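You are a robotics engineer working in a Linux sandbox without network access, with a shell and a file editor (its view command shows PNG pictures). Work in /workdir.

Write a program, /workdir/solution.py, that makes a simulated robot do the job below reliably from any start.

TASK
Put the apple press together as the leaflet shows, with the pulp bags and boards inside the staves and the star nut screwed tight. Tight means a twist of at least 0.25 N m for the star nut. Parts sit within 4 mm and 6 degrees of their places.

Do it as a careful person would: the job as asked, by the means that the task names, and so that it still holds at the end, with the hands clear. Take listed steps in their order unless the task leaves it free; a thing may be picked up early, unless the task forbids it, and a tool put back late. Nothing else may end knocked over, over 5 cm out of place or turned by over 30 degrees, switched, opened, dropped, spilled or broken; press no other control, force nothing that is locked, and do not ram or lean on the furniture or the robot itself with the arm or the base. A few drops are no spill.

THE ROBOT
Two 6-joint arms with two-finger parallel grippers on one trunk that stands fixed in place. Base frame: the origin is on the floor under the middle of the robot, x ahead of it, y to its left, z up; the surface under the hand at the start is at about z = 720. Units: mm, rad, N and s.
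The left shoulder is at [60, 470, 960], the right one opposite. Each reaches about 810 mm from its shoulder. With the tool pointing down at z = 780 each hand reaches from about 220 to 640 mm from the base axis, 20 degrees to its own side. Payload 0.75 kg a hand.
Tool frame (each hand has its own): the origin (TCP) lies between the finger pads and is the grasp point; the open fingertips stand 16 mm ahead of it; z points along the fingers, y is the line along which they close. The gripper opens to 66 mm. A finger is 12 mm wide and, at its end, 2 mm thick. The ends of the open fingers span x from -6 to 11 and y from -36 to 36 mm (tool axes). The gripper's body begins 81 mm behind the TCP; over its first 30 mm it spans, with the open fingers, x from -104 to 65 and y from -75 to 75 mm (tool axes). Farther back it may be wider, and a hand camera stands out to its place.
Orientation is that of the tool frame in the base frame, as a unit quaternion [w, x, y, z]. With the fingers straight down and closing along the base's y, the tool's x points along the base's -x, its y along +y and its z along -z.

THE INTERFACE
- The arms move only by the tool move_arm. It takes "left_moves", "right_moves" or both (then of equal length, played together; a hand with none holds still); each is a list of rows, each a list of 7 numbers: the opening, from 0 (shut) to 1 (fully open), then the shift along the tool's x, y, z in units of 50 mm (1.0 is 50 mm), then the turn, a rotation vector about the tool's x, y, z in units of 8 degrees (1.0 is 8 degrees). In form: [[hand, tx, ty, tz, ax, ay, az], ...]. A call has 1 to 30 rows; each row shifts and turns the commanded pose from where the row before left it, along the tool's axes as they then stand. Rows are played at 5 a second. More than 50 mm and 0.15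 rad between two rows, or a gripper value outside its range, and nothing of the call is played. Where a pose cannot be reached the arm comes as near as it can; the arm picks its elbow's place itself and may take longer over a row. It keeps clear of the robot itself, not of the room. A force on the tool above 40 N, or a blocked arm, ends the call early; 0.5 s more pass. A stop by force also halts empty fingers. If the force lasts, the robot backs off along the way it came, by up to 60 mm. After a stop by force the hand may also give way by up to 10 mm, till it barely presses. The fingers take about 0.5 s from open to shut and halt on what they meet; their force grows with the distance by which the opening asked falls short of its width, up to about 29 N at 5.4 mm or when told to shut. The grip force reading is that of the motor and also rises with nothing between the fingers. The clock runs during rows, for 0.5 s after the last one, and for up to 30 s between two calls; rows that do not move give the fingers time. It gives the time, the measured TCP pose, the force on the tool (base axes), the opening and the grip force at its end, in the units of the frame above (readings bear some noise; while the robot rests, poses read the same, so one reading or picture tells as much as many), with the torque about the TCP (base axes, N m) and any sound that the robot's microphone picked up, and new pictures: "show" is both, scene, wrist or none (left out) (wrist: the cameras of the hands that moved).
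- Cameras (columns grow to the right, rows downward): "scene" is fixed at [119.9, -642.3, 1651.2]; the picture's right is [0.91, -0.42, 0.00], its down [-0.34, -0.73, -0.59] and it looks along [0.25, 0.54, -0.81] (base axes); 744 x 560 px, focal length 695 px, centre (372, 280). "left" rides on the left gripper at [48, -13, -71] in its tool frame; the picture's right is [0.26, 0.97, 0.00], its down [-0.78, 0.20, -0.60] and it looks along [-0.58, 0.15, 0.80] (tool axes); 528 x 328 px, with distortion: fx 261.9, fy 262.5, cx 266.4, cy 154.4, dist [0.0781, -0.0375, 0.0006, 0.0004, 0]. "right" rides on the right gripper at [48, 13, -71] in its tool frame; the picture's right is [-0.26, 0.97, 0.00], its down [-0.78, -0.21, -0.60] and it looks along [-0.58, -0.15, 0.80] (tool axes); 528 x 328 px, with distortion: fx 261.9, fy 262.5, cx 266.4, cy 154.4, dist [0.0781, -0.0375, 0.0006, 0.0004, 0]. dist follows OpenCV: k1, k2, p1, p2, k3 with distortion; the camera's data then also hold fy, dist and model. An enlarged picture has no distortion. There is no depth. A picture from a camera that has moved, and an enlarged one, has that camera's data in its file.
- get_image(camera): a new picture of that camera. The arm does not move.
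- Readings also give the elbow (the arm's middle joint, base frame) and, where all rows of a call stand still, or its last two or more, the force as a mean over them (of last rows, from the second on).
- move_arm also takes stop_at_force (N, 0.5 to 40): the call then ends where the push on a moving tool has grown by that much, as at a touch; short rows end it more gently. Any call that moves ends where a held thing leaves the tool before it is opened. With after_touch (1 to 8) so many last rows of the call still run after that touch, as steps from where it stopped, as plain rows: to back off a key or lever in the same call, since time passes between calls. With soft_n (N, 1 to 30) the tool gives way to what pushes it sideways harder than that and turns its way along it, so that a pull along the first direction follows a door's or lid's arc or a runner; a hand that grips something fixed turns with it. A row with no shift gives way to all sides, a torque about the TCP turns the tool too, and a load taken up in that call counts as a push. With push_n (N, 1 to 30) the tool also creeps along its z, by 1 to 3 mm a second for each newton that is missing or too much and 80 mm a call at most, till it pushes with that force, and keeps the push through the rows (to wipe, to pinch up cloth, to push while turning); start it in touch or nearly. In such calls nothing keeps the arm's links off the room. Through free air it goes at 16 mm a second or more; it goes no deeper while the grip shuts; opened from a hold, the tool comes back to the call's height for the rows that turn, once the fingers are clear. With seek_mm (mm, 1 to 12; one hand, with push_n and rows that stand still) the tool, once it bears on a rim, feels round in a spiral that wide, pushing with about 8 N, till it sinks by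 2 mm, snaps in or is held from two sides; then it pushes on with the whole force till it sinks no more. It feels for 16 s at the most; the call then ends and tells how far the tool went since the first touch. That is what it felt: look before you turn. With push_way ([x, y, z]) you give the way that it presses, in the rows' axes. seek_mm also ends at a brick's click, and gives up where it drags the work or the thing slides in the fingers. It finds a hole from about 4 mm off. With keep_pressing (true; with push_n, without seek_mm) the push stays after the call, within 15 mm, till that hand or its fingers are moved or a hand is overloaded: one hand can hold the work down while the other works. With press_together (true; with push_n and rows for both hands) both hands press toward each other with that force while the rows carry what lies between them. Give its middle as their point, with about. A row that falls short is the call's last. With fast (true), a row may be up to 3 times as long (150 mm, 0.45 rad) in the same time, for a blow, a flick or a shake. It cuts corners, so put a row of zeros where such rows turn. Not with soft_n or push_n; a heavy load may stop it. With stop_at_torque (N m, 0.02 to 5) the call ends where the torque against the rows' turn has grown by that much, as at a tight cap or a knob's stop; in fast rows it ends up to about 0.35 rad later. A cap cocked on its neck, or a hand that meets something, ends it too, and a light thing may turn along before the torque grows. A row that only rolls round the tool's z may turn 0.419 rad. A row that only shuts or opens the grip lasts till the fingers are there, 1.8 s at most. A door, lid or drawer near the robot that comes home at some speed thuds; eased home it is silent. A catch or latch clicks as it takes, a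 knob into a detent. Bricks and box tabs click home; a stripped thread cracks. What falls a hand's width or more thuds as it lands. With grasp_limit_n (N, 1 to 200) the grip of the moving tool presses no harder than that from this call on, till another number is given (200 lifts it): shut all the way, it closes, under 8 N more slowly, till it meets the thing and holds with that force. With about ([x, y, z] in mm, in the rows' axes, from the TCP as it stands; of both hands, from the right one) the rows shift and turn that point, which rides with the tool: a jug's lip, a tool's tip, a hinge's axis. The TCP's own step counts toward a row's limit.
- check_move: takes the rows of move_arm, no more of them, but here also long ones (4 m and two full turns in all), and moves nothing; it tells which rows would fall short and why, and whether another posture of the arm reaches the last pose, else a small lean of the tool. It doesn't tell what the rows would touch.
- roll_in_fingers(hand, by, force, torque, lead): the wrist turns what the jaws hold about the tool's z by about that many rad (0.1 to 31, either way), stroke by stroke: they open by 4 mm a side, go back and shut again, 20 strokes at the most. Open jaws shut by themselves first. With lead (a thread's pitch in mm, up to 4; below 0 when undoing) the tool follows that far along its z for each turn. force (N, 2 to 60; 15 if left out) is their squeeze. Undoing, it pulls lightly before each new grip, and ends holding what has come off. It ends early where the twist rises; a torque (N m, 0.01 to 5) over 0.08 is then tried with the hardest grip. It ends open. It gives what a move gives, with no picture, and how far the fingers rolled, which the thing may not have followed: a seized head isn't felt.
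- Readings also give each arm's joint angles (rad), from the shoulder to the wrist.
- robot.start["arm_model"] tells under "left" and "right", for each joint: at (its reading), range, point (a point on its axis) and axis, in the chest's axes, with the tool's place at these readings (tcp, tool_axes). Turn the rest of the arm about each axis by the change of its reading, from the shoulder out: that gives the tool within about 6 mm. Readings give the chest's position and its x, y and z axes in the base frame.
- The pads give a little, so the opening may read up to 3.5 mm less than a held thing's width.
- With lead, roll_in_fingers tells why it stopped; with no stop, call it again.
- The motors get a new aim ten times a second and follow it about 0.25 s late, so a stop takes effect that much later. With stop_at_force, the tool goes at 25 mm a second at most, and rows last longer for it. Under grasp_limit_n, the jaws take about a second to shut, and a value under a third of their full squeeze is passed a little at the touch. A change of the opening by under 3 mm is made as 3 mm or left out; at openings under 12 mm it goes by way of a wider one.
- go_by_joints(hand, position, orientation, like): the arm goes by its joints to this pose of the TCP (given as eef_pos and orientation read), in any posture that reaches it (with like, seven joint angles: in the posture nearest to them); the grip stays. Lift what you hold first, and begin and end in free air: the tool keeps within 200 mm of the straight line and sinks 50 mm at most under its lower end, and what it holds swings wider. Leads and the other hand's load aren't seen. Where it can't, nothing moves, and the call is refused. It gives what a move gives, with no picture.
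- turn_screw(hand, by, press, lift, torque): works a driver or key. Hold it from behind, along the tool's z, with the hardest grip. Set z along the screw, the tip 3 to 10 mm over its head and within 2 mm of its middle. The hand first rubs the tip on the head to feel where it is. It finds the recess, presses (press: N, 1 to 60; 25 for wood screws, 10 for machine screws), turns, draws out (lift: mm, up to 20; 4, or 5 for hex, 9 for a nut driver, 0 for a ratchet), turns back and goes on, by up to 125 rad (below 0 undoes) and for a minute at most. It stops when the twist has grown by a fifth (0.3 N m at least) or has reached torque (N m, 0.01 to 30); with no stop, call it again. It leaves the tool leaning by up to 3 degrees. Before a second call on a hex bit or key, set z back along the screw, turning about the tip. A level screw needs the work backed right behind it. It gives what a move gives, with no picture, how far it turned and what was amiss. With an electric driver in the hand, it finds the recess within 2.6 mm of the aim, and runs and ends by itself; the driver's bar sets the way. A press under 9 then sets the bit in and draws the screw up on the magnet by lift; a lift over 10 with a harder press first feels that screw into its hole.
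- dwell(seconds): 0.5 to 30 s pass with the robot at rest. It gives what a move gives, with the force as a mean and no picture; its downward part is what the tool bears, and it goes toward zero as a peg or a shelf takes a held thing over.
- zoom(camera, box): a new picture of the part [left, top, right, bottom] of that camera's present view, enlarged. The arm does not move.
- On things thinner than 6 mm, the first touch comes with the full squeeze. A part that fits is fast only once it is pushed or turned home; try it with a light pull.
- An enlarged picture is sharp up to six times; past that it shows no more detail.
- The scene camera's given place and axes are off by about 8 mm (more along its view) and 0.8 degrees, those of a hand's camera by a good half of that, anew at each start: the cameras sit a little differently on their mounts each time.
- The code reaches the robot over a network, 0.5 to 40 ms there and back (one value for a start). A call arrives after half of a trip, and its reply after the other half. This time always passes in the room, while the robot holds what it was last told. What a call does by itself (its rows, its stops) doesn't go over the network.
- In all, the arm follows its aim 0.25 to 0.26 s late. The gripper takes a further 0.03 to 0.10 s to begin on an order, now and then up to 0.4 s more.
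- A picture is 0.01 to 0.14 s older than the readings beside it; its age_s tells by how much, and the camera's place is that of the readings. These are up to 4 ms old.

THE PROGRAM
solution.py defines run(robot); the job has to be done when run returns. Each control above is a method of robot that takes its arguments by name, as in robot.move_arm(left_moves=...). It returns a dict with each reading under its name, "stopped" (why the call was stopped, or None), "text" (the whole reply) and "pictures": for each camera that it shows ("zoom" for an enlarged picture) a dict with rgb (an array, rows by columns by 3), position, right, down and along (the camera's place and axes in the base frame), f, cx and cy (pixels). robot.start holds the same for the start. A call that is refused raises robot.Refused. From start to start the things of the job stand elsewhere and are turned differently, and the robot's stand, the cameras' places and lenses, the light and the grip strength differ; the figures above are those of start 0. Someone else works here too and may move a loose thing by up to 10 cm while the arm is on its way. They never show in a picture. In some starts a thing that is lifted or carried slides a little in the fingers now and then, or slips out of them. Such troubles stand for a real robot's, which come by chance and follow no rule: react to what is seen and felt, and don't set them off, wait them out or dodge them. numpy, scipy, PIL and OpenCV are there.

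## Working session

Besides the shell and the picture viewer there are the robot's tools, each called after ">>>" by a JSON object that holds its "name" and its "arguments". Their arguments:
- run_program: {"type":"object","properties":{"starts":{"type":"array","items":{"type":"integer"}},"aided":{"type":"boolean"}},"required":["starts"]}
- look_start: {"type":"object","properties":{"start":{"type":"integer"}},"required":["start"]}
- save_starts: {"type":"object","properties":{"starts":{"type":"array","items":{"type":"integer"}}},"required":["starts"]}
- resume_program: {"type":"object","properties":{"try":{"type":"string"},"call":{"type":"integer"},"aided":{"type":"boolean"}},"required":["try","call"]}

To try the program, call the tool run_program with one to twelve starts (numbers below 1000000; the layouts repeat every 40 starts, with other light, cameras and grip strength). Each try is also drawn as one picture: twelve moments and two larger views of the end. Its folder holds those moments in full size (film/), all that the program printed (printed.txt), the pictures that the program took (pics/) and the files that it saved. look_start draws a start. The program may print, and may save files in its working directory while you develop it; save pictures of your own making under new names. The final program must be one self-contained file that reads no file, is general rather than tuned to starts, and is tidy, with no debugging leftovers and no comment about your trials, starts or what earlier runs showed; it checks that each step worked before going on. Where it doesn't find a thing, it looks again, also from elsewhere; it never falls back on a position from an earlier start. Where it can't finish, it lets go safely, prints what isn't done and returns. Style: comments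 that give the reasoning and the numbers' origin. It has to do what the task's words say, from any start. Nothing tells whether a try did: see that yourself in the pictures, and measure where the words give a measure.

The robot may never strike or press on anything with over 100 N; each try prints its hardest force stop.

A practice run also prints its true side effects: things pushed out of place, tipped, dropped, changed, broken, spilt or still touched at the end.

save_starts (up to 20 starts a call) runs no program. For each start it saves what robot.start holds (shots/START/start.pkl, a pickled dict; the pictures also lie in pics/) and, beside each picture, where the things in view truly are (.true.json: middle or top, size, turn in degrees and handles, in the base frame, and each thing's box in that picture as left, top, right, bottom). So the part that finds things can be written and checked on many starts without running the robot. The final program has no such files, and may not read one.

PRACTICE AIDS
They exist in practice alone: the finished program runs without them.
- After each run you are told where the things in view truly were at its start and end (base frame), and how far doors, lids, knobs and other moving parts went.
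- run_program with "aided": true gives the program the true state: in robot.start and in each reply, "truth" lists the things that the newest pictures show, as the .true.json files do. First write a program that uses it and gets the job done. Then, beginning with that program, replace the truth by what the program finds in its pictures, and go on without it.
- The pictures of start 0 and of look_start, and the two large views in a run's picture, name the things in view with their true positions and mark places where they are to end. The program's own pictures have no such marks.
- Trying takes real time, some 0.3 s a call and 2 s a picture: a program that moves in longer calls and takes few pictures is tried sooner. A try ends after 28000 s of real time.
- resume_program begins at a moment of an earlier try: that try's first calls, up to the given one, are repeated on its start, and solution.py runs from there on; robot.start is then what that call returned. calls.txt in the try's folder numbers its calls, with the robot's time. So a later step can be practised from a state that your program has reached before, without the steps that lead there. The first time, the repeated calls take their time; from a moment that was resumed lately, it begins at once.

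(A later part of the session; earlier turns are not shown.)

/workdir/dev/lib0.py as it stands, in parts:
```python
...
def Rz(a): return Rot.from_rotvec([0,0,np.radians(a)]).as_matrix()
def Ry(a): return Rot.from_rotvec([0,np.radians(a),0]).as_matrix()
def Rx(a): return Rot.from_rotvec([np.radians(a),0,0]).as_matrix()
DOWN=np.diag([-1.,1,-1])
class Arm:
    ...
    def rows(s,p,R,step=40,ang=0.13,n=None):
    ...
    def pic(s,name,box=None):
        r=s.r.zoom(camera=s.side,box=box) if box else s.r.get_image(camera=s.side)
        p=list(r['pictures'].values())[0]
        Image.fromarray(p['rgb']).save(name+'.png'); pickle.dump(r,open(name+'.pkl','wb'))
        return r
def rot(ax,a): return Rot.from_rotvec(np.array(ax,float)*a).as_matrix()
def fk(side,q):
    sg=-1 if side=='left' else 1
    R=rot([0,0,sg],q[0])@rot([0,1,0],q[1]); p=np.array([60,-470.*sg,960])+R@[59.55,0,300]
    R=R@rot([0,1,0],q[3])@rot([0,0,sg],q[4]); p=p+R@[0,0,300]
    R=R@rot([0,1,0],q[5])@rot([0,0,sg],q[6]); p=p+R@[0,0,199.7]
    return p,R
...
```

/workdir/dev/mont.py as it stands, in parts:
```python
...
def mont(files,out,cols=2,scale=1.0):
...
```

```bash
cat /workdir/runs/007_start2/printed.txt | sed 's/stopped None//' | cut -c1-150 | paste - - | head -60 | cut -c1-200
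```

```text
right cmd [ 380. -450. 1050.] err [ 4.9 -0.3 -1.9] rot [-0.11  0.23  0.23] F [6.1, 1.1, 1.3]  t 0.7	left cmd [400. 120. 960.] err [-2.2  2.   1.1] rot [0.34 0.34 0.11] F [-5.8, 6.2, -1.6]  t 2.2
[397.53 121.2  961.67] [397.8 122.  961.1]	left cmd [402. 120. 960.] err [-1.3  0.5  1.4] rot [-0.11  0.11  0.23] F [-4.8, 5.8, -1.5]  t 3.0
    q [ 798.  476.    0. 1220.    2. 1445.  799.]	left cmd [404. 120. 960.] err [-1.9  0.2  1. ] rot [-0.11 -0.    0.23] F [-5.5, 5.9, -1.7]  t 3.7
    q [ 796.  480.    0. 1216.    2. 1445.  798.]	left cmd [406. 120. 960.] err [-1.6  1.   0.6] rot [-0.11 -0.    0.23] F [-5.2, 6.5, -1.6]  t 4.4
    q [ 791.  483.    0. 1211.    2. 1445.  794.]	left cmd [408. 120. 960.] err [-2.3  0.4  0.2] rot [-0.11 -0.    0.23] F [-5.2, 5.4, -1.7]  t 5.1
    q [ 791.  490.    0. 1203.    2. 1449.  792.]	left cmd [410. 120. 960.] err [-1.   0.   0.4] rot [-0.23 -0.    0.23] F [-5.9, 7.1, -1.4]  t 5.8
    q [ 785.  499.    0. 1187.    2. 1454.  787.]	left cmd [412. 120. 960.] err [-1.8 -0.6  0.7] rot [-0.23 -0.    0.11] F [-6.3, 6.7, -2.3]  t 6.5
    q [ 785.  504.    0. 1178.    2. 1457.  785.]	left cmd [414. 120. 960.] err [-2.1  0.1  1.1] rot [-0.23 -0.    0.23] F [-6.7, 5.9, -2.0]  t 7.2
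    q [ 782.  506.    0. 1175.    2. 1459.  782.]	left cmd [416. 120. 960.] err [-1.4  0.5  1.5] rot [-0.23 -0.    0.23] F [-5.9, 5.7, -1.7]  t 7.9
    q [ 777.  511.    0. 1162.    2. 1466.  778.]	left cmd [414. 120. 960.] err [0.6 0.5 1.6] rot [-0.23 -0.    0.23] F [-0.5, 1.0, 1.0]  t 8.6
    q [ 777.  513.    0. 1162.    2. 1466.  778.]	left cmd [412. 120. 960.] err [ 2.1 -0.2  1.6] rot [-0.23 -0.    0.23] F [1.8, -2.2, 1.6]  t 9.3
    q [ 778.  513.    0. 1162.    3. 1464.  780.]	left cmd [410. 120. 960.] err [ 1.7  0.2 -2.2] rot [0.11 0.23 0.23] F [5.4, -4.1, 2.1]  t 10.1
    q [ 782.  513.    0. 1175.    3. 1459.  784.]	left cmd [408. 120. 960.] err [ 1.6  0.  -4.7] rot [0.34 0.46 0.23] F [6.4, -5.1, 1.3]  t 10.8
    q [ 785.  513.    0. 1183.    3. 1456.  787.]	left cmd [406. 120. 960.] err [ 1.8 -0.5 -6. ] rot [0.46 0.57 0.23] F [6.6, -7.2, 1.4]  t 11.6
    q [ 789.  511.    0. 1189.    3. 1454.  791.]	left cmd [404. 120. 960.] err [ 2.2  0.3 -8.8] rot [0.57 0.8  0.23] F [6.9, -6.8, 1.1]  t 12.3
    q [ 789.  511.    0. 1201.    3. 1450.  792.]	left cmd [402. 120. 960.] err [ 2.8  0.4 -9.4] rot [0.57 0.8  0.23] F [7.8, -6.5, 0.6]  t 13.0
    q [ 791.  506.    0. 1208.    3. 1445.  794.]	left cmd [400. 120. 960.] err [ 2.2  0.7 -8.7] rot [0.57 0.8  0.23] F [8.0, -6.6, 1.0]  t 13.7
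    q [ 794.  499.    0. 1218.    3. 1442.  798.]	left cmd [400. 122. 960.] err [ 1.2 -0.4 -9.1] rot [0.57 0.8  0.23] F [7.0, -7.1, 0.4]  t 14.4
    q [ 794.  494.    0. 1227.    3. 1438.  798.]	left cmd [400. 124. 960.] err [ 0.4 -1.7 -9.1] rot [0.57 0.8  0.23] F [7.3, -7.5, 1.0]  t 15.1
    q [ 794.  490.    0. 1236.    3. 1433.  798.]	left cmd [400. 126. 960.] err [ 0.2 -2.1 -8.2] rot [0.57 0.69 0.11] F [7.4, -8.2, 0.3]  t 15.8
    q [ 794.  483.    0. 1244.    3. 1431.  794.]	left cmd [400. 128. 960.] err [ 0.  -2.2 -8.2] rot [0.57 0.8  0.23] F [7.6, -7.4, 0.4]  t 16.5
    q [ 791.  478.    0. 1251.    3. 1429.  792.]	left cmd [400. 130. 960.] err [ 0.2 -1.7 -7.9] rot [0.57 0.8  0.23] F [6.6, -7.9, 0.8]  t 17.2
    q [ 785.  473.    0. 1260.    3. 1426.  787.]	left cmd [400. 132. 960.] err [ 0.8 -2.2 -8.3] rot [0.57 0.8  0.11] F [7.5, -6.6, 1.4]  t 17.9
    q [ 784.  469.    0. 1265.    3. 1424.  784.]	left cmd [400. 134. 960.] err [ 0.1 -2.  -8.2] rot [0.57 0.8  0.11] F [7.5, -7.8, 0.3]  t 18.7
    q [ 780.  463.    0. 1278.    3. 1419.  782.]	left cmd [400. 136. 960.] err [ 0.7 -2.7 -8.8] rot [0.57 0.8  0.11] F [6.9, -6.5, 0.3]  t 19.4
    q [ 778.  461.    0. 1281.    3. 1417.  778.]	left cmd [400. 134. 960.] err [ 0.9 -0.1 -8. ] rot [0.46 0.8  0.11] F [2.8, -3.8, -0.9]  t 20.1
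    q [ 777.  459.    0. 1283.    3. 1417.  778.]	left cmd [400. 132. 960.] err [ 0.7  1.2 -7.7] rot [0.46 0.69 0.23] F [-1.4, 1.3, -2.2]  t 20.8
    q [ 778.  459.    0. 1281.    3. 1417.  780.]	left cmd [400. 130. 960.] err [ 0.8  1.5 -5.2] rot [0.34 0.46 0.23] F [-2.5, 3.1, -3.1]  t 21.5
    q [ 780.  459.    0. 1272.    3. 1421.  782.]	left cmd [400. 128. 960.] err [ 0.8  1.7 -2.8] rot [0.11 0.34 0.23] F [-4.5, 4.4, -1.4]  t 22.2
    q [ 784.  459.    0. 1265.    3. 1424.  785.]	left cmd [400. 126. 960.] err [0.6 0.8 0.4] rot [-0.23 -0.    0.23] F [-6.0, 5.2, -2.4]  t 22.9
    q [ 787.  459.    0. 1255.    3. 1428.  789.]	left cmd [400. 124. 960.] err [0.6 1.6 0.9] rot [-0.23 -0.    0.23] F [-6.4, 5.8, -3.5]  t 23.6
    q [ 791.  461.    0. 1248.    3. 1429.  792.]	left cmd [400. 122. 960.] err [-0.4  1.3  0.4] rot [-0.23 -0.    0.23] F [-5.3, 5.7, -2.5]  t 24.3
    q [ 794.  466.    0. 1243.    3. 1431.  796.]	left cmd [400. 120. 960.] err [0.7 1.6 0.7] rot [-0.23 -0.    0.23] F [-5.9, 6.6, -1.9]  t 25.0
    q [ 796.  471.    0. 1232.    3. 1436.  798.]	left cmd [400. 120. 962.] err [1.  1.2 0.1] rot [-0.23 -0.    0.23] F [-6.2, 5.8, -2.5]  t 25.8
    q [ 796.  473.    0. 1223.    3. 1442.  798.]	left cmd [400. 120. 964.] err [ 0.7  1.2 -0.5] rot [-0.11  0.11  0.23] F [-5.1, 5.5, -2.9]  t 26.5
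    q [ 796.  473.    0. 1220.    3. 1449.  798.]	left cmd [400. 120. 966.] err [ 0.6  1.1 -1.4] rot [-0.11  0.23  0.23] F [-5.0, 5.0, -1.7]  t 27.2
    q [ 796.  475.    0. 1215.    3. 1456.  798.]	left cmd [400. 120. 968.] err [ 0.5  1.2 -3.2] rot [0.   0.23 0.23] F [-1.4, 2.2, -1.5]  t 27.9
    q [ 796.  475.    0. 1215.    3. 1456.  799.]	left cmd [400. 120. 970.] err [ 0.5  1.5 -2.9] rot [0.   0.34 0.23] F [-4.8, 4.7, -2.2]  t 28.6
    q [ 796.  475.    0. 1206.    3. 1466.  799.]	left cmd [400. 120. 972.] err [ 0.1  1.7 -3.1] rot [0.11 0.46 0.23] F [-4.8, 4.1, -2.5]  t 29.3
    q [ 796.  475.    0. 1201.    3. 1473.  799.]	left cmd [400. 120. 974.] err [-0.1  1.5 -4.4] rot [0.23 0.46 0.23] F [-3.4, 3.4, -3.0]  t 30.0
    q [ 796.  475.    0. 1199.    3. 1478.  799.]	left cmd [400. 120. 976.] err [-0.1  1.5 -4.7] rot [0.23 0.46 0.23] F [-2.9, 4.4, -2.7]  t 30.7
    q [ 796.  475.    0. 1192.    3. 1485.  799.]	left cmd [400. 120. 974.] err [ 0.   1.4 -2.6] rot [0.23 0.46 0.23] F [-0.6, 0.3, -0.4]  t 31.4
    q [ 796.  475.    0. 1192.    3. 1485.  799.]	left cmd [400. 120. 972.] err [ 0.7  0.9 -0.4] rot [0.   0.34 0.23] F [1.6, -1.6, 1.9]  t 32.1
    q [ 796.  475.    0. 1192.    3. 1478.  799.]	left cmd [400. 120. 970.] err [ 0.9  0.3 -0.3] rot [-0.11  0.11  0.23] F [3.9, -3.5, 2.5]  t 32.8
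    q [ 796.  475.    0. 1197.    3. 1471.  799.]	left cmd [400. 120. 968.] err [ 1.1 -0.2  1.2] rot [-0.23 -0.    0.23] F [3.4, -3.7, 1.3]  t 33.5
    q [ 798.  475.    0. 1199.    3. 1466.  799.]	left cmd [400. 120. 966.] err [ 1.4 -0.6  1.9] rot [-0.34 -0.11  0.23] F [2.2, -2.1, 2.2]  t 34.3
    q [ 798.  475.    0. 1204.    3. 1459.  799.]	left cmd [400. 120. 964.] err [ 1.8 -0.6  2.9] rot [-0.46 -0.23  0.23] F [1.5, -1.7, 3.1]  t 35.0
    q [ 798.  475.    0. 1206.    3. 1454.  799.]	left cmd [400. 120. 962.] err [ 1.8 -0.9  4.2] rot [-0.46 -0.34  0.23] F [1.4, -1.0, 2.8]  t 35.7
    q [ 798.  475.    0. 1210.    3. 1449.  799.]	left cmd [400. 120. 960.] err [ 1.9 -1.3  5.5] rot [-0.57 -0.34  0.23] F [1.7, -1.6, 2.3]  t 36.4
    q [ 798.  475.    0. 1213.    3. 1443.  799.]	27.937803030014038
dither 10 [ 0.2 -0.3  1.2] [0.8  0.48 0.   1.22 0.   1.44 0.8 ]	dither 5 [ 0.5 -1.2  1.1] [0.8  0.48 0.   1.22 0.   1.44 0.8 ]
dither 20 [-0.1  0.4 -5.5] [0.8  0.49 0.   1.22 0.   1.44 0.8 ]	t: 42.7
left_eef_pos: [401.0, 148.6, 964.9]	left_orientation: [-0.011, -0.002, 1.0, 0.009]
left_wrist_force: [6.6, -6.6, 0.9]	left_wrist_torque: [-0.17, -0.07, 0.04]
left_width: 65.9	left_finger_force: 0.0
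left_joint angles: [0.754, 0.422, 0.0, 1.299, 0.003, 1.447, 0.757]	left_elbow: [188.8, 348.8, 1208.9]
right_eef_pos: [381.5, -450.1, 1048.6]	right_orientation: [-0.003, -0.003, 1.0, -0.001]
right_wrist_force: [2.0, 0.3, 0.2]	right_wrist_torque: [0.01, 0.01, -0.01]
right_width: 65.9	right_finger_force: 0.0
right_joint angles: [0.063, -0.119, 0.0, 1.745, 0.0, 1.522, 0.058]	right_elbow: [83.9, -469.0, 1264.9]
```

```bash
cd /workdir && cat >> dev/lib0.py <<'EOF'
LIM=np.array([[-3.054,3.054],[-1.815,1.2217],[0.035,3.106],[-3.054,3.054],[-1.8326,2.199],[-3.054,3.054]])
def ik(side,p,R):
    sg=-1 if side=='left' else 1
    w=np.array(p)-R[:,2]*199.7-[60,-470.*sg,960]
    az=np.arctan2(w[1],w[0]); r=np.hypot(w[0],w[1]); d=np.linalg.norm(w)
    a=np.hypot(59.55,300); off=np.arctan2(59.55,300)
    c=(d*d-a*a-9e4)/(2*a*300)
    if abs(c)>1: return None
    e=np.arccos(c)
    q1=np.arctan2(r,w[2])-np.arctan2(300*np.sin(e),a+300*np.cos(e))-off; q2=e+off
    M=(rot([0,0,1],az)@rot([0,1,0],q1+q2)).T@R
    q=np.array([sg*az,q1,q2,sg*np.arctan2(M[1,2],M[0,2]),np.arccos(M[2,2]),sg*np.arctan2(M[2,1],-M[2,0])])
    return q if np.all(q>LIM[:,0]+.03) and np.all(q<LIM[:,1]-.03) and e>0.2 else None
def camtool(side):
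    s=1 if side=='left' else -1
    C=np.array([[0.26*s,0.97,0],[-0.78,0.2*s,-0.6],[-0.58,0.15*s,0.8]]).T
    u,_,v=np.linalg.svd(C); return np.array([48,-13*s,-71.]),u@v
def view(side,target,dist,az,tilt,up=0):
    """tool pose whose camera looks at target; az: heading of the view, tilt from the vertical"""
    cp,cR=camtool(side)
    Rc=Rz(az)@Ry(-tilt)@np.array([[0,1,0],[1,0,0],[0,0,-1.]])
    pc=np.array(target)-dist*Rc[:,2]
    Rc=Rc@Rx(-up)
    R=Rc@cR.T
    return pc-R@cp,R
def lowest(p,R):
    pts=np.array([[0,36,16],[0,-36,16],[-104,30,-81],[-104,-30,-81],[65,75,-81],[65,-75,-81],[-30,75,-81],[-30,-75,-81],[-120,0,-130]])
    return (p+pts@R.T)[:,2].min()
def jgo(A,p,R,**kw):
    """through joint space, as rows"""
    q0=ik(A.side,A.cp,A.cR); q1=ik(A.side,p,R)
    n=int(np.abs(q1-q0).max()/0.1)+2; rows=[]
    for k in range(1,n+1):
        q=q0+(q1-q0)*k/n; pp,RR=fk(A.side,np.insert(q,2,0))
        pp[2]+=max(0,min(lowest(p,R),915)-lowest(pp,RR))
        rows+=A.rows(pp,RR,48,0.145)
    while rows:
        A.last=A.r.move_arm(**{A.side+'_moves':rows[:30]},**kw); rows=rows[30:]
    if A.last['stopped']: print('STOP',A.last['stopped'])
    return A.last
def shot(A,box=(0,0,528,328),cam=None):
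    r=A.r.zoom(camera=cam or A.side,box=[int(b) for b in box])
    return dict(side=cam or A.side,pic=r['pictures']['zoom'],read={k:v for k,v in A.last.items() if k not in('pictures','text','truth')},cmd=(A.cp.copy(),A.cR.copy()))
def boxaround(sh,pt,zoom):
    c=sh['pic']; d=np.array(pt)-c['position']; z=d@c['along']
    u=266+262*(d@c['right'])/z; v=154+262*(d@c['down'])/z
    w,h=264/zoom,164/zoom; u=np.clip(u,w,528-w); v=np.clip(v,h,328-h)
    return (u-w,v-h,u+w,v+h)
EOF
cat dev/lib0.py > solution.py; cat >> solution.py <<'EOF'
def run(robot):
    rng=np.random.default_rng(0)
    pan=np.array([t for t in robot.start['truth'] if 'pan' in t['name']][0]['centre']); pan[2]=770
    arms=[Arm(robot,'left'),Arm(robot,'right')]; D=[]
    park={'left':[330,470,1050],'right':[330,-470,1050]}
    for A in arms: jgo(A,np.array(park[A.side],float),DOWN)
    c=robot.start['pictures']['scene']; d=pan+[0,0,30]-c['position']; u=c['cx']+c['f']*(d@c['right'])/(d@c['along']); v=c['cy']+c['f']*(d@c['down'])/(d@c['along'])
    D.append(shot(arms[0],(0,0,744,560),'scene')); D.append(shot(arms[0],(u-80,v-60,u+80,v+60),'scene'))
    for A in arms:
        V=[]
        while len(V)<22:
            az0=np.degrees(np.arctan2(pan[1]-park[A.side][1],pan[0]-60))
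            az=az0+rng.uniform(-150,150)
            p,R=view(A.side,pan,rng.uniform(230,380),az,rng.uniform(0,50),rng.uniform(0,12))
            q=ik(A.side,p,R)
            if q is not None and lowest(p,R)>925 and p[0]>200 and p[0]<pan[0]+90 and abs(q[3])<1.4: V.append((az,p,R))
        V.sort(key=lambda v:v[0])
        for az,p,R in V:
            jgo(A,p,R); s=shot(A); D.append(s)
        jgo(A,np.array(park[A.side],float),DOWN)
    pickle.dump(dict(D=D,truth=robot.start['truth'],start={k:v for k,v in robot.start.items()}),open('cal.pkl','wb'))
EOF
```

```text
(no output)
```

>>> {"name": "run_program", "arguments": {"starts": [2,15], "aided": true}}

```text
start 2: the program ran to its end; ended at 96 s after 94 calls; force stops 0; side effects: none; picture: runs/008_start2/film.png
truly, at the start (base frame, mm): apple press pan middle [430.0, 71.0, 810.0], turned -85.0 degrees; oak stave middle [272.0, 440.0, 789.0], turned -90.0 degrees; oak stave middle [272.0, 396.0, 789.0], turned -90.0 degrees; oak stave middle [272.0, 352.0, 789.0], turned -90.0 degrees; oak stave middle [272.0, 308.0, 789.0], turned -90.0 degrees; oak stave middle [272.0, 264.0, 789.0], turned -90.0 degrees; oak stave middle [272.0, 220.0, 789.0], turned -90.0 degrees; oak stave middle [334.0, 440.0, 789.0], turned -90.0 degrees; oak stave middle [334.0, 396.0, 789.0], turned -90.0 degrees; oak stave middle [334.0, 352.0, 789.0], turned -90.0 degrees; oak stave middle [334.0, 308.0, 789.0], turned -90.0 degrees; oak stave middle [334.0, 264.0, 789.0], turned -90.0 degrees; oak stave middle [334.0, 220.0, 789.0], turned -90.0 degrees; basket hoop middle [460.0, 404.0, 751.0], turned -70.0 degrees; pulp bag middle [278.0, -143.0, 771.0], turned -90.0 degrees; half-round pressing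 board middle [480.0, -191.0, 737.0], turned 12.0 degrees
truly, at the end (base frame, mm): apple press pan middle [430.0, 71.0, 810.0], turned -85.0 degrees; oak stave middle [272.0, 440.0, 789.0], turned -90.0 degrees; oak stave middle [272.0, 396.0, 789.0], turned -90.0 degrees; oak stave middle [272.0, 352.0, 789.0], turned -90.0 degrees; oak stave middle [272.0, 308.0, 789.0], turned -90.0 degrees; oak stave middle [272.0, 264.0, 789.0], turned -90.0 degrees; oak stave middle [272.0, 220.0, 789.0], turned -90.0 degrees; oak stave middle [334.0, 440.0, 789.0], turned -90.0 degrees; oak stave middle [334.0, 396.0, 789.0], turned -90.0 degrees; oak stave middle [334.0, 352.0, 789.0], turned -90.0 degrees; oak stave middle [334.0, 308.0, 789.0], turned -90.0 degrees; oak stave middle [334.0, 264.0, 789.0], turned -90.0 degrees; oak stave middle [334.0, 220.0, 789.0], turned -90.0 degrees; basket hoop middle [460.0, 404.0, 751.0], turned -70.0 degrees; pulp bag middle [278.0, -143.0, 771.0], turned -90.0 degrees; half-round pressing board middle [480.0, -191.0, 737.0], turned 12.0 degrees

start 15: the program ran to its end; ended at 102 s after 94 calls; force stops 0; side effects: none; picture: runs/008_start15/film.png
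truly, at the start (base frame, mm): apple press pan middle [376.0, -32.0, 810.0], turned -95.0 degrees; oak stave middle [255.0, 337.0, 789.0], turned -87.0 degrees; oak stave middle [257.0, 293.0, 789.0], turned -87.0 degrees; oak stave middle [259.0, 249.0, 789.0], turned -87.0 degrees; oak stave middle [261.0, 205.0, 789.0], turned -87.0 degrees; oak stave middle [264.0, 161.0, 789.0], turned -87.0 degrees; oak stave middle [266.0, 117.0, 789.0], turned -87.0 degrees; oak stave middle [317.0, 340.0, 789.0], turned -87.0 degrees; oak stave middle [319.0, 296.0, 789.0], turned -87.0 degrees; oak stave middle [321.0, 252.0, 789.0], turned -87.0 degrees; oak stave middle [323.0, 208.0, 789.0], turned -87.0 degrees; oak stave middle [325.0, 164.0, 789.0], turned -87.0 degrees; oak stave middle [327.0, 120.0, 789.0], turned -87.0 degrees; basket hoop middle [437.0, 292.0, 751.0], turned -160.0 degrees; pulp bag middle [264.0, -113.0, 742.0], turned -4.0 degrees; half-round pressing board middle [454.0, -219.0, 737.0], turned -171.0 degrees
truly, at the end (base frame, mm): apple press pan middle [376.0, -32.0, 810.0], turned -95.0 degrees; oak stave middle [257.0, 293.0, 789.0], turned -87.0 degrees; oak stave middle [259.0, 249.0, 789.0], turned -87.0 degrees; oak stave middle [261.0, 205.0, 789.0], turned -87.0 degrees; oak stave middle [264.0, 161.0, 789.0], turned -87.0 degrees; oak stave middle [266.0, 117.0, 789.0], turned -87.0 degrees; oak stave middle [317.0, 340.0, 789.0], turned -87.0 degrees; oak stave middle [319.0, 296.0, 789.0], turned -87.0 degrees; oak stave middle [321.0, 252.0, 789.0], turned -87.0 degrees; oak stave middle [323.0, 208.0, 789.0], turned -87.0 degrees; oak stave middle [325.0, 164.0, 789.0], turned -87.0 degrees; oak stave middle [327.0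, 120.0, 789.0], turned -87.0 degrees; basket hoop middle [437.0, 292.0, 751.0], turned -160.0 degrees; pulp bag middle [264.0, -113.0, 742.0], turned -4.0 degrees; half-round pressing board middle [454.0, -219.0, 737.0], turned -171.0 degrees; pulp bag middle [279.0, -379.0, 771.0], turned -88.0 degrees
```

```bash
cd /workdir/runs/008_start2; grep -c STOP printed.txt; python3 - <<'EOF'
import pickle,sys
from PIL import Image
sys.path.insert(0,'../../dev'); from mont import mont
D=pickle.load(open('cal.pkl','rb'))['D']
for i,d in enumerate(D): Image.fromarray(d['pic']['rgb']).save(f'c{i}.png')
mont([f'c{i}.png' for i in [1,2,5,8,11,14,17,20,26,32,38,44]],'/tmp/v.png',3,1.0)
EOF
```

```text
0
```

View /tmp/v.png

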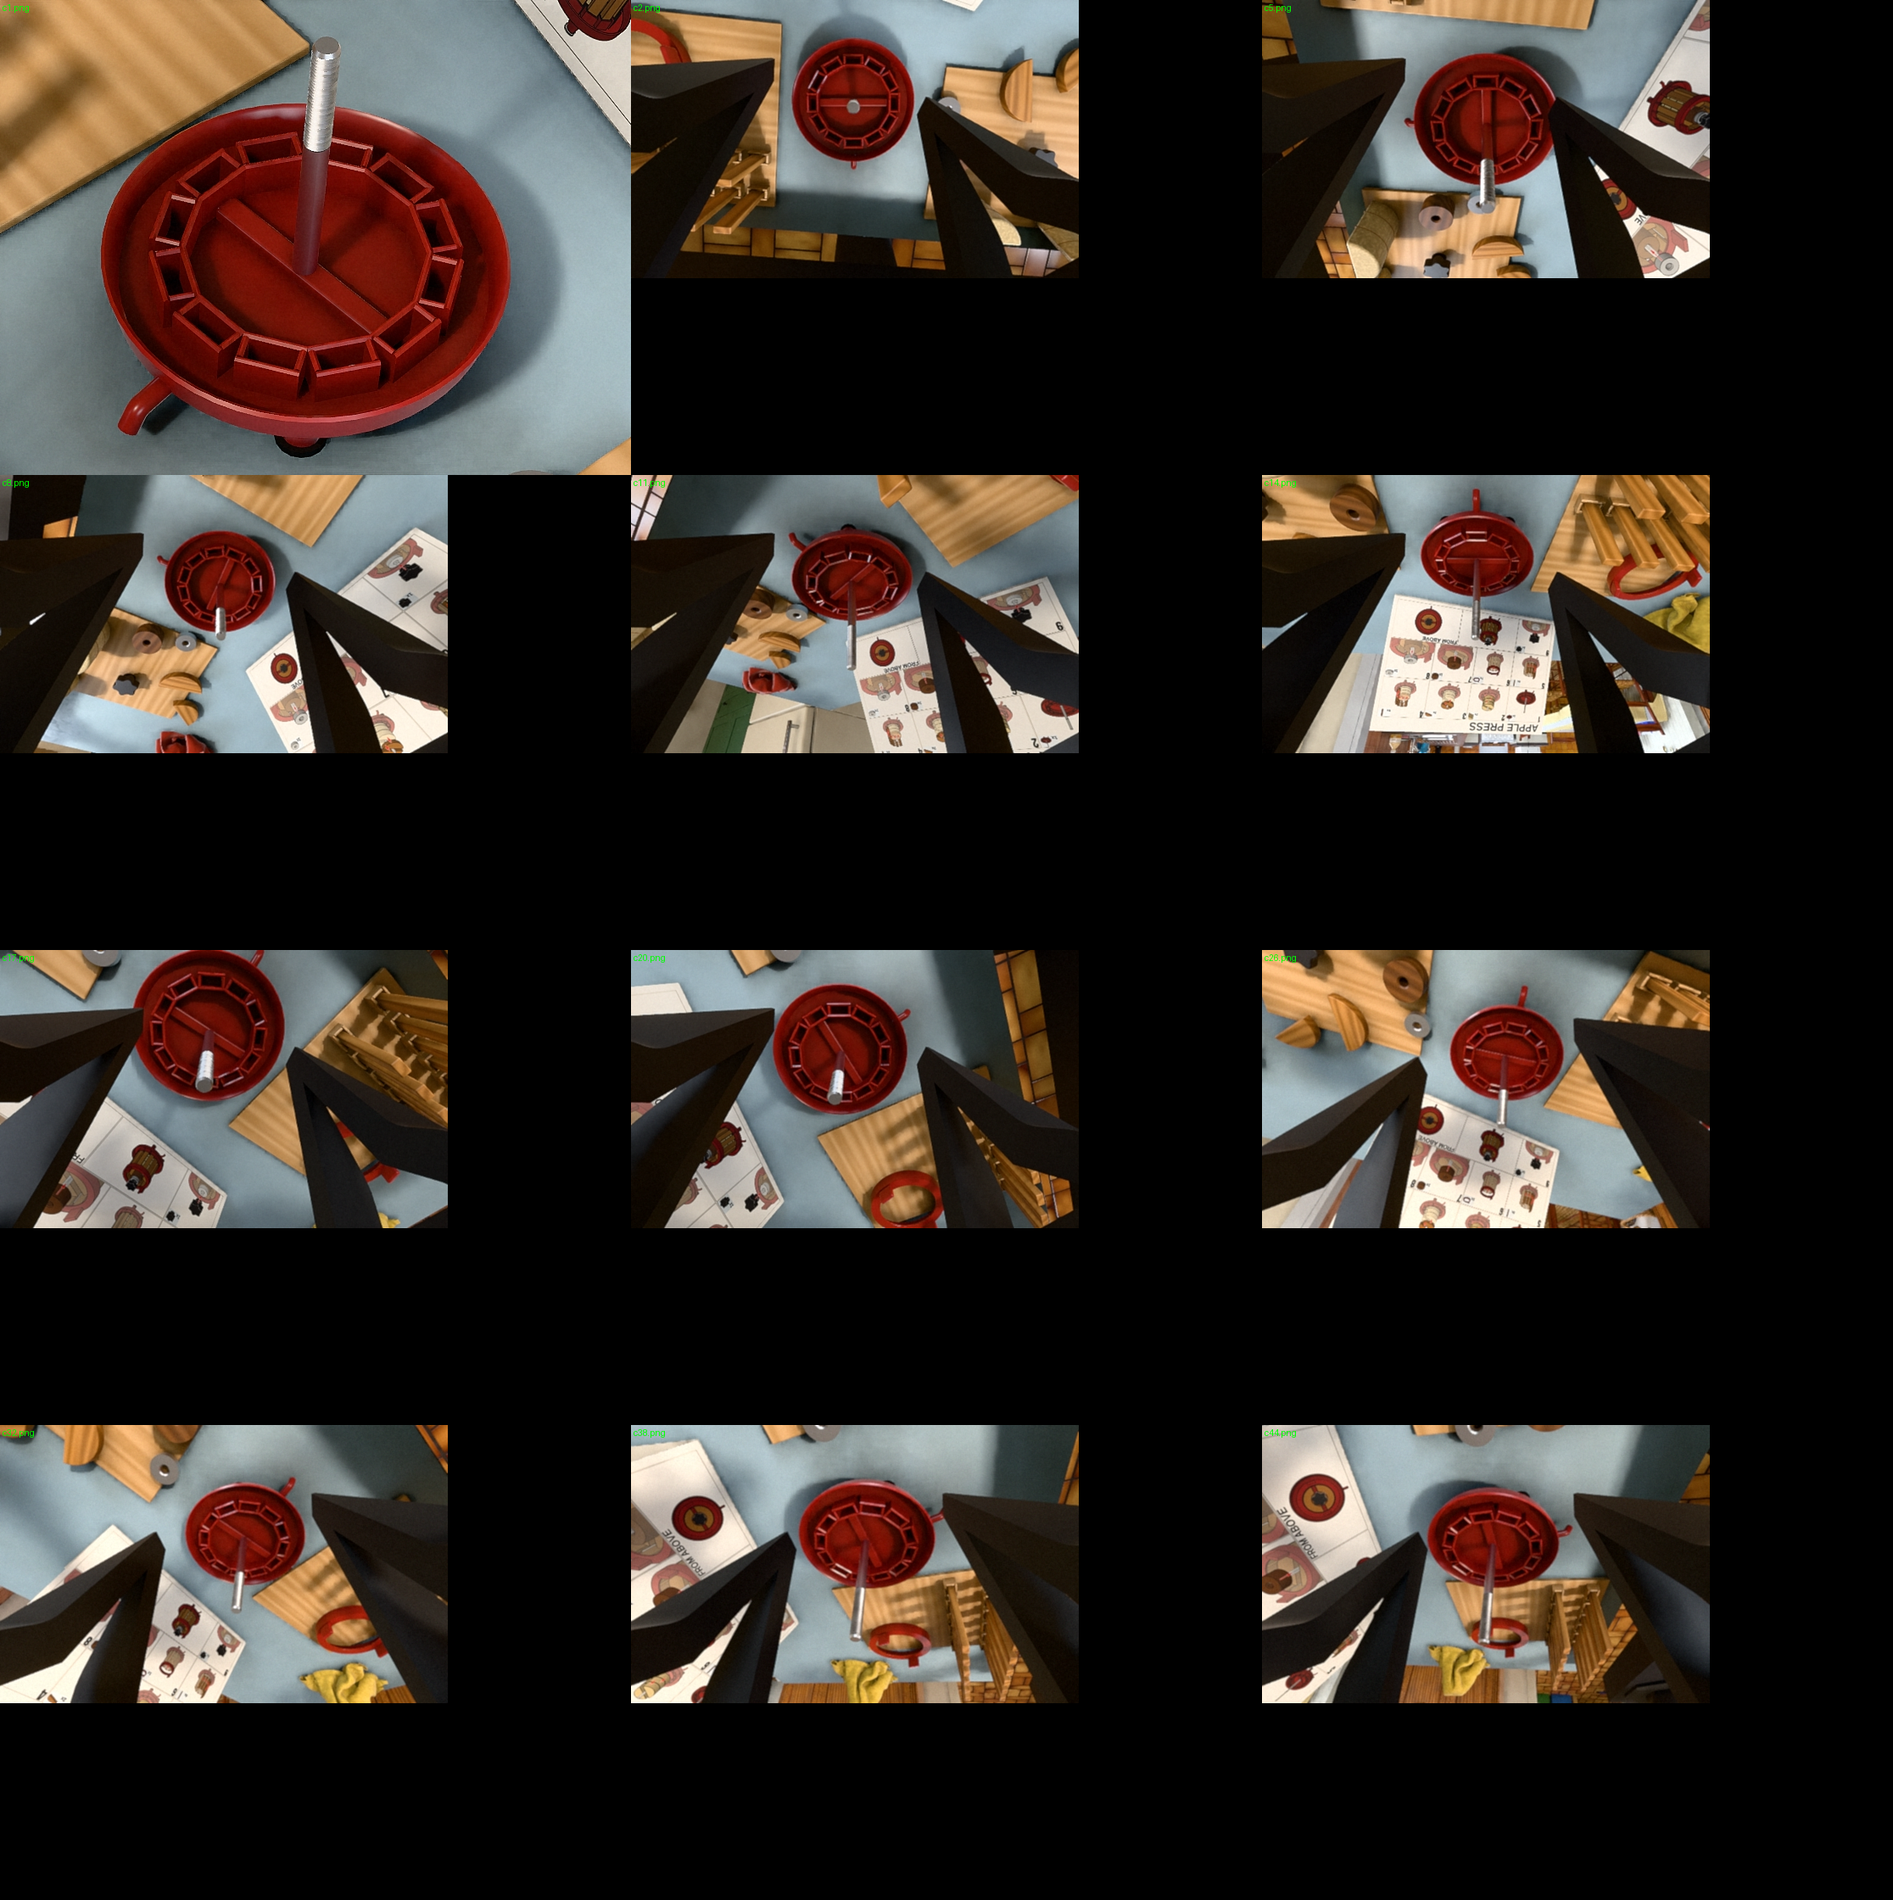

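```bash
mkdir -p /workdir/src && cd /workdir && cat > src/p10_geometry.py <<'EOF'
import math
import numpy as np
import cv2
from scipy import ndimage
from scipy.spatial.transform import Rotation

# ---------------------------------------------------------------- geometry
# A pose is a 4 x 4 matrix, in mm.  Angles are in rad unless a name says deg.

X, Y, Z = np.eye(3)
rad = math.radians


def unit(v):
    return np.asarray(v, float) / np.linalg.norm(v)


def rot(v):
    """Rotation matrix of a rotation vector."""
    x, y, z = (float(c) for c in v)
    a = math.sqrt(x * x + y * y + z * z)
    if a < 1e-12:
        return np.eye(3)
    k = np.array([[0, -z, y], [z, 0, -x], [-y, x, 0]]) / a
    return np.eye(3) + math.sin(a) * k + (1 - math.cos(a)) * k @ k


def rotvec(R):
    return Rotation.from_matrix(R[:3, :3]).as_rotvec()


def pose(p=(0, 0, 0), R=None):
    T = np.eye(4)
    T[:3, 3] = p
    if R is not None:
        T[:3, :3] = R
    return T


def shift(x=0.0, y=0.0, z=0.0):
    return pose((x, y, z))


def turn(axis, angle):
    return pose(R=rot(axis * angle))


def inv(T):
    return pose(-T[:3, :3].T @ T[:3, 3], T[:3, :3].T)


def apply(T, points):
    return np.asarray(points, float) @ T[:3, :3].T + T[:3, 3]


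def nudged(T, d):
    """T shifted by d[:3] and turned by d[3:] about its own origin, in the outer axes."""
    return pose(T[:3, 3] + d[:3], rot(d[3:]) @ T[:3, :3])


def difference(A, B):
    """The six numbers that nudge B onto A."""
    return np.r_[A[:3, 3] - B[:3, 3], rotvec(A[:3, :3] @ B[:3, :3].T)]


def apart(A, B):
    """Distance (mm) and angle (degrees) between two poses."""
    d = difference(A, B)
    return np.linalg.norm(d[:3]), math.degrees(np.linalg.norm(d[3:]))


def heading(T):
    return math.atan2(T[1, 0], T[0, 0])


def lean(T):
    """Degrees between a pose's z axis and the vertical."""
    return math.degrees(math.acos(np.clip(T[2, 2], -1, 1)))


def wrap(angle, period=2 * math.pi):
    return (angle + period / 2) % period - period / 2


def skew(v):
    return np.array([[0, -v[2], v[1]], [v[2], 0, -v[0]], [-v[1], v[0], 0]])


# ------------------------------------------------------------------ meshes

def loft(rings, closed=False):
    """Four-cornered faces between successive rings of points (each counterclockwise, bottom up)."""
    a = np.array(rings, float)
    if not closed:
        first, last = (np.broadcast_to(r.mean(0), r.shape)[None] for r in (a[0], a[-1]))
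        a = np.concatenate([first, a, last])
    else:
        a = np.concatenate([a, a[:1]])
    b = np.roll(a, -1, 1)
    return np.stack([a[:-1], b[:-1], b[1:], a[1:]], 2).reshape(-1, 4, 3)


def ring(outline, z):
    outline = np.asarray(outline, float)
    return np.c_[outline, np.full(len(outline), z)]


def circle(r, n=32):
    a = np.arange(n) * 2 * math.pi / n
    return r * np.c_[np.cos(a), np.sin(a)]


def rectangle(dx, dy):
    return np.array([[1, -1], [1, 1], [-1, 1], [-1, -1]]) * [dx / 2, dy / 2]


def lathe(profile, n=32, closed=False):
    return loft([ring(circle(r, n), z) for r, z in profile], closed)


def prism(outline, z0, z1):
    return loft([ring(outline, z0), ring(outline, z1)])


class Mesh:
    """Faces of a rigid thing, with points along its edges and the two faces that meet at each."""

    def __init__(self, *solids, spacing=3.0):
        quads = np.concatenate(solids)
        normals = np.cross(quads[:, 2] - quads[:, 0], quads[:, 3] - quads[:, 1])
        size = np.linalg.norm(normals, axis=1)
        owner = np.concatenate([np.full(len(s), k) for k, s in enumerate(solids)])[size > 1e-6]
        self.quads = quads[size > 1e-6]
        self.normals = normals[size > 1e-6] / size[size > 1e-6, None]
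        corners = self.quads.reshape(-1, 3)
        self.low, self.high = corners.min(0), corners.max(0)
        self.middle = (self.low + self.high) / 2
        self.radius = np.linalg.norm(corners - self.middle, axis=1).max()
        waiting, samples = {}, []
        for face, quad in enumerate(np.round(self.quads, 4) + 0.0):
            for a, b in zip(quad, np.roll(quad, -1, 0)):
                other = waiting.pop((owner[face], b.tobytes(), a.tobytes()), None)
                length = np.linalg.norm(b - a)
                if other is None:
                    waiting[owner[face], a.tobytes(), b.tobytes()] = face
                elif length > 0.3 and self.normals[face] @ self.normals[other] < 0.9999:
                    n = max(1, round(length / spacing))
                    samples += [[*(a + (b - a) * (k + 0.5) / n), *((b - a) / length), length / n,
                                 *self.normals[face], *self.normals[other]] for k in range(n)]
        s = np.array(samples)
        self.points, self.tangents, self.lengths = s[:, :3], s[:, 3:6], s[:, 6]
        self.side_a, self.side_b = s[:, 7:10], s[:, 10:]
        # Faces that meet at under 32 degrees stand for a smooth surface: they show only as an outline.
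        self.sharp = (self.side_a * self.side_b).sum(1) < 0.85
EOF
cat > dev/v0.py <<'EOF'
exec(open('/workdir/src/p10_geometry.py').read())
import pickle
from PIL import Image
np.set_printoptions(precision=2,suppress=True,linewidth=200)
class Pic:
    def __init__(s,p):
        s.rgb=p['rgb']; s.f=p['f']; s.c=np.array([p['cx'],p['cy']])-0.5
        u,_,v=np.linalg.svd(np.array([p['right'],p['down'],p['along']]).T)
        s.T=pose(p['position'],u@v)
        g=np.sqrt(s.rgb.astype(np.float32)+6); s.img=cv2.GaussianBlur(g,(0,0),0.7)
    def px(s,P): return P[...,:2]/P[...,2:]*s.f+s.c
def edges(mesh,Tc):
    eye=inv(Tc)[:3,3]; d=eye-mesh.points
    fa=(mesh.side_a*d).sum(1)>0; fb=(mesh.side_b*d).sum(1)>0
    return np.flatnonzero((fa!=fb)|(mesh.sharp&fa)),(fa!=fb)
def hidden(P,things):
    out=np.zeros(len(P),bool); D=P.astype(np.float32)
    for mesh,Tc in things:
        Q=apply(Tc,mesh.quads); N=mesh.normals@Tc[:3,:3].T; off=(N*Q[:,0]).sum(1)
        k=off<0; Q,N,off=Q[k],N[k],off[k]
        E=np.cross(np.roll(Q,-1,1),Q).astype(np.float32)
        hit=(N.astype(np.float32)@D.T)<(off-0.15)[:,None]
        for j in range(4): hit&=(E[:,j]@D.T)>=0
        out|=hit.any(0)
    return out
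def draw(pic,things,scale=2,col=(0,255,0),im=None,crop=None):
    if im is None: im=cv2.resize(pic.rgb,None,fx=scale,fy=scale,interpolation=cv2.INTER_CUBIC)
    th=[(m,inv(pic.T)@T) for m,T in things]
    for m,Tc in th:
        k,_=edges(m,Tc); P=apply(Tc,m.points[k]); ok=~hidden(P,th)&(P[:,2]>5)
        for u in pic.px(P[ok]):
            u=(u+0.5)*scale-0.5
            if abs(u).max()<5000: cv2.circle(im,tuple(int(round(x*16)) for x in u),12,col,-1,cv2.LINE_AA,4)
    return im
def profiles(pic,uv,n,R,step=0.5):
    s=np.arange(-R-1,R+1.01,step); t=np.c_[-n[:,1],n[:,0]]; acc=0
    for o in (-1.5,0,1.5):
        q=(uv+o*t)[:,None]+s[None,:,None]*n[:,None]
        acc=acc+cv2.remap(pic.img,q[...,0].astype(np.float32),q[...,1].astype(np.float32),cv2.INTER_LINEAR,borderMode=cv2.BORDER_REPLICATE)
    g=np.linalg.norm(acc[:,4:]-acc[:,:-4],axis=2)/3
    return s[2:-2],g
def measure(pic,mesh,Tc,others,R):
    k,sil=edges(mesh,Tc); P=apply(Tc,mesh.points[k]); uv=pic.px(P); h,w=pic.rgb.shape[:2]
    ok=(P[:,2]>5)&(uv[:,0]>3)&(uv[:,1]>3)&(uv[:,0]<w-4)&(uv[:,1]<h-4); k,P,uv=k[ok],P[ok],uv[ok]
    ok=~hidden(P,[(mesh,Tc)]+others); k,P,uv=k[ok],P[ok],uv[ok]
    t=pic.px(P+0.1*mesh.tangents[k]@Tc[:3,:3].T)-uv; L=np.linalg.norm(t,axis=1)+1e-9; t/=L[:,None]; n=np.c_[-t[:,1],t[:,0]]
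    s,g=profiles(pic,uv,n,R)
    pk=np.zeros_like(g); m=(g[:,1:-1]>g[:,:-2])&(g[:,1:-1]>=g[:,2:]); pk[:,1:-1]=g[:,1:-1]*m
    sub=np.zeros_like(g); sub[:,1:-1]=0.25*(g[:,2:]-g[:,:-2])/np.maximum(2*g[:,1:-1]-g[:,2:]-g[:,:-2],1e-6)*m
    o=np.argsort(-pk,1)[:,:4]; r=np.arange(len(k))[:,None]
    return dict(k=k,n=n,d=(uv*n).sum(1)[:,None]+s[o]+sub[r,o],g=pk[r,o],w=np.minimum(1,L*10*mesh.lengths[k]/4),sil=sil[k])
def soft(M,uv,sig):
    r=M['d']-(uv*M['n']).sum(1)[:,None]; g=M['g']**2/(M['g']**2+0.8**2)
    p=g*np.exp(-0.5*(r/sig)**2); S=p.sum(1)
    return (p*r).sum(1)/(S+1e-9),M['w']*S/(S+0.15)
def jac(pic,P,n):
    a=np.c_[n,-(n*P[:,:2]).sum(1)/P[:,2]]*(pic.f/P[:,2:]); return a
def fitcam(pic,things,Rs=(16,8,4,3),sig0=None):
    for R in Rs:
        th=[(m,inv(pic.T)@T) for m,T in things]
        Ms=[measure(pic,m,Tc,th[:i]+th[i+1:],R) for i,(m,Tc) in enumerate(th)]
        for sig in np.geomspace(R/2,max(R/6,0.6),6):
            H=np.diag([1/10**2]*3+[1/0.05**2]*3)*1.0; b=np.zeros(6); sc=tot=0
            for (m,T),M in zip(things,Ms):
                P=apply(inv(pic.T)@T,m.points[M['k']]); r,w=soft(M,pic.px(P),sig); a=jac(pic,P,M['n'])
                J=np.c_[a,np.cross(P,a)]; H+=J.T@(J*(w/sig**2)[:,None]); b+=J.T@(w*r)/sig**2; sc+=w.sum(); tot+=M['w'].sum()
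            d=np.linalg.solve(H,b); pic.T=pic.T@inv(pose(d[:3],rot(d[3:])))
    return sc/tot
def show(ims,cols=2,out='/tmp/v.png'):
    h=max(i.shape[0] for i in ims); w=max(i.shape[1] for i in ims); M=np.zeros((h*((len(ims)+cols-1)//cols),w*cols,3),np.uint8)
    for k,i in enumerate(ims): M[k//cols*h:k//cols*h+i.shape[0],k%cols*w:k%cols*w+i.shape[1]]=i
    Image.fromarray(M).save(out)
EOF
cat > dev/pan1.py <<'EOF'
exec(open('/workdir/dev/v0.py').read())
par=dict(Ro=92.5,Ri=90,zr=48,zf=31,Rf=86,Rb=90,zb=27,rc=60,pw=24,pd=12,t=2.5,zp=50,rw=12,zrib=38,rs=6,top=180)
def panmesh(p):
    S=[lathe([(p['Rb'],p['zb']),(p['Ro'],p['zr']),(p['Ri'],p['zr']),(p['Rf'],p['zf'])],48),lathe([(p['rs'],p['zf']),(p['rs'],p['top'])],16),prism(rectangle(104,p['rw']),p['zf'],p['zrib'])]
    for k in range(12):
        o=rectangle(p['pd']+2*p['t'],p['pw']+2*p['t']); i=rectangle(p['pd'],p['pw'])
        S.append(apply(turn(Z,k*math.pi/6)@shift(p['rc']),loft([ring(o,p['zf']),ring(o,p['zp']),ring(i,p['zp']),ring(i,p['zf'])],True)))
    return Mesh(*S)
if __name__=='__main__':
    D=pickle.load(open('/workdir/runs/008_start2/cal.pkl','rb'))['D']
    T=shift(430,71,720)@turn(Z,rad(-85)); m=panmesh(par)
    p=Pic(D[1]['pic']); im=draw(p,[(m,T)],1.5,(255,255,0)); print(fitcam(p,[(m,T)],(60,30,16,8,4))); 
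    show([draw(p,[(m,T)],1.5,im=im)],1)
EOF
python3 dev/pan1.py
```

```text
0.5623151378538723
```

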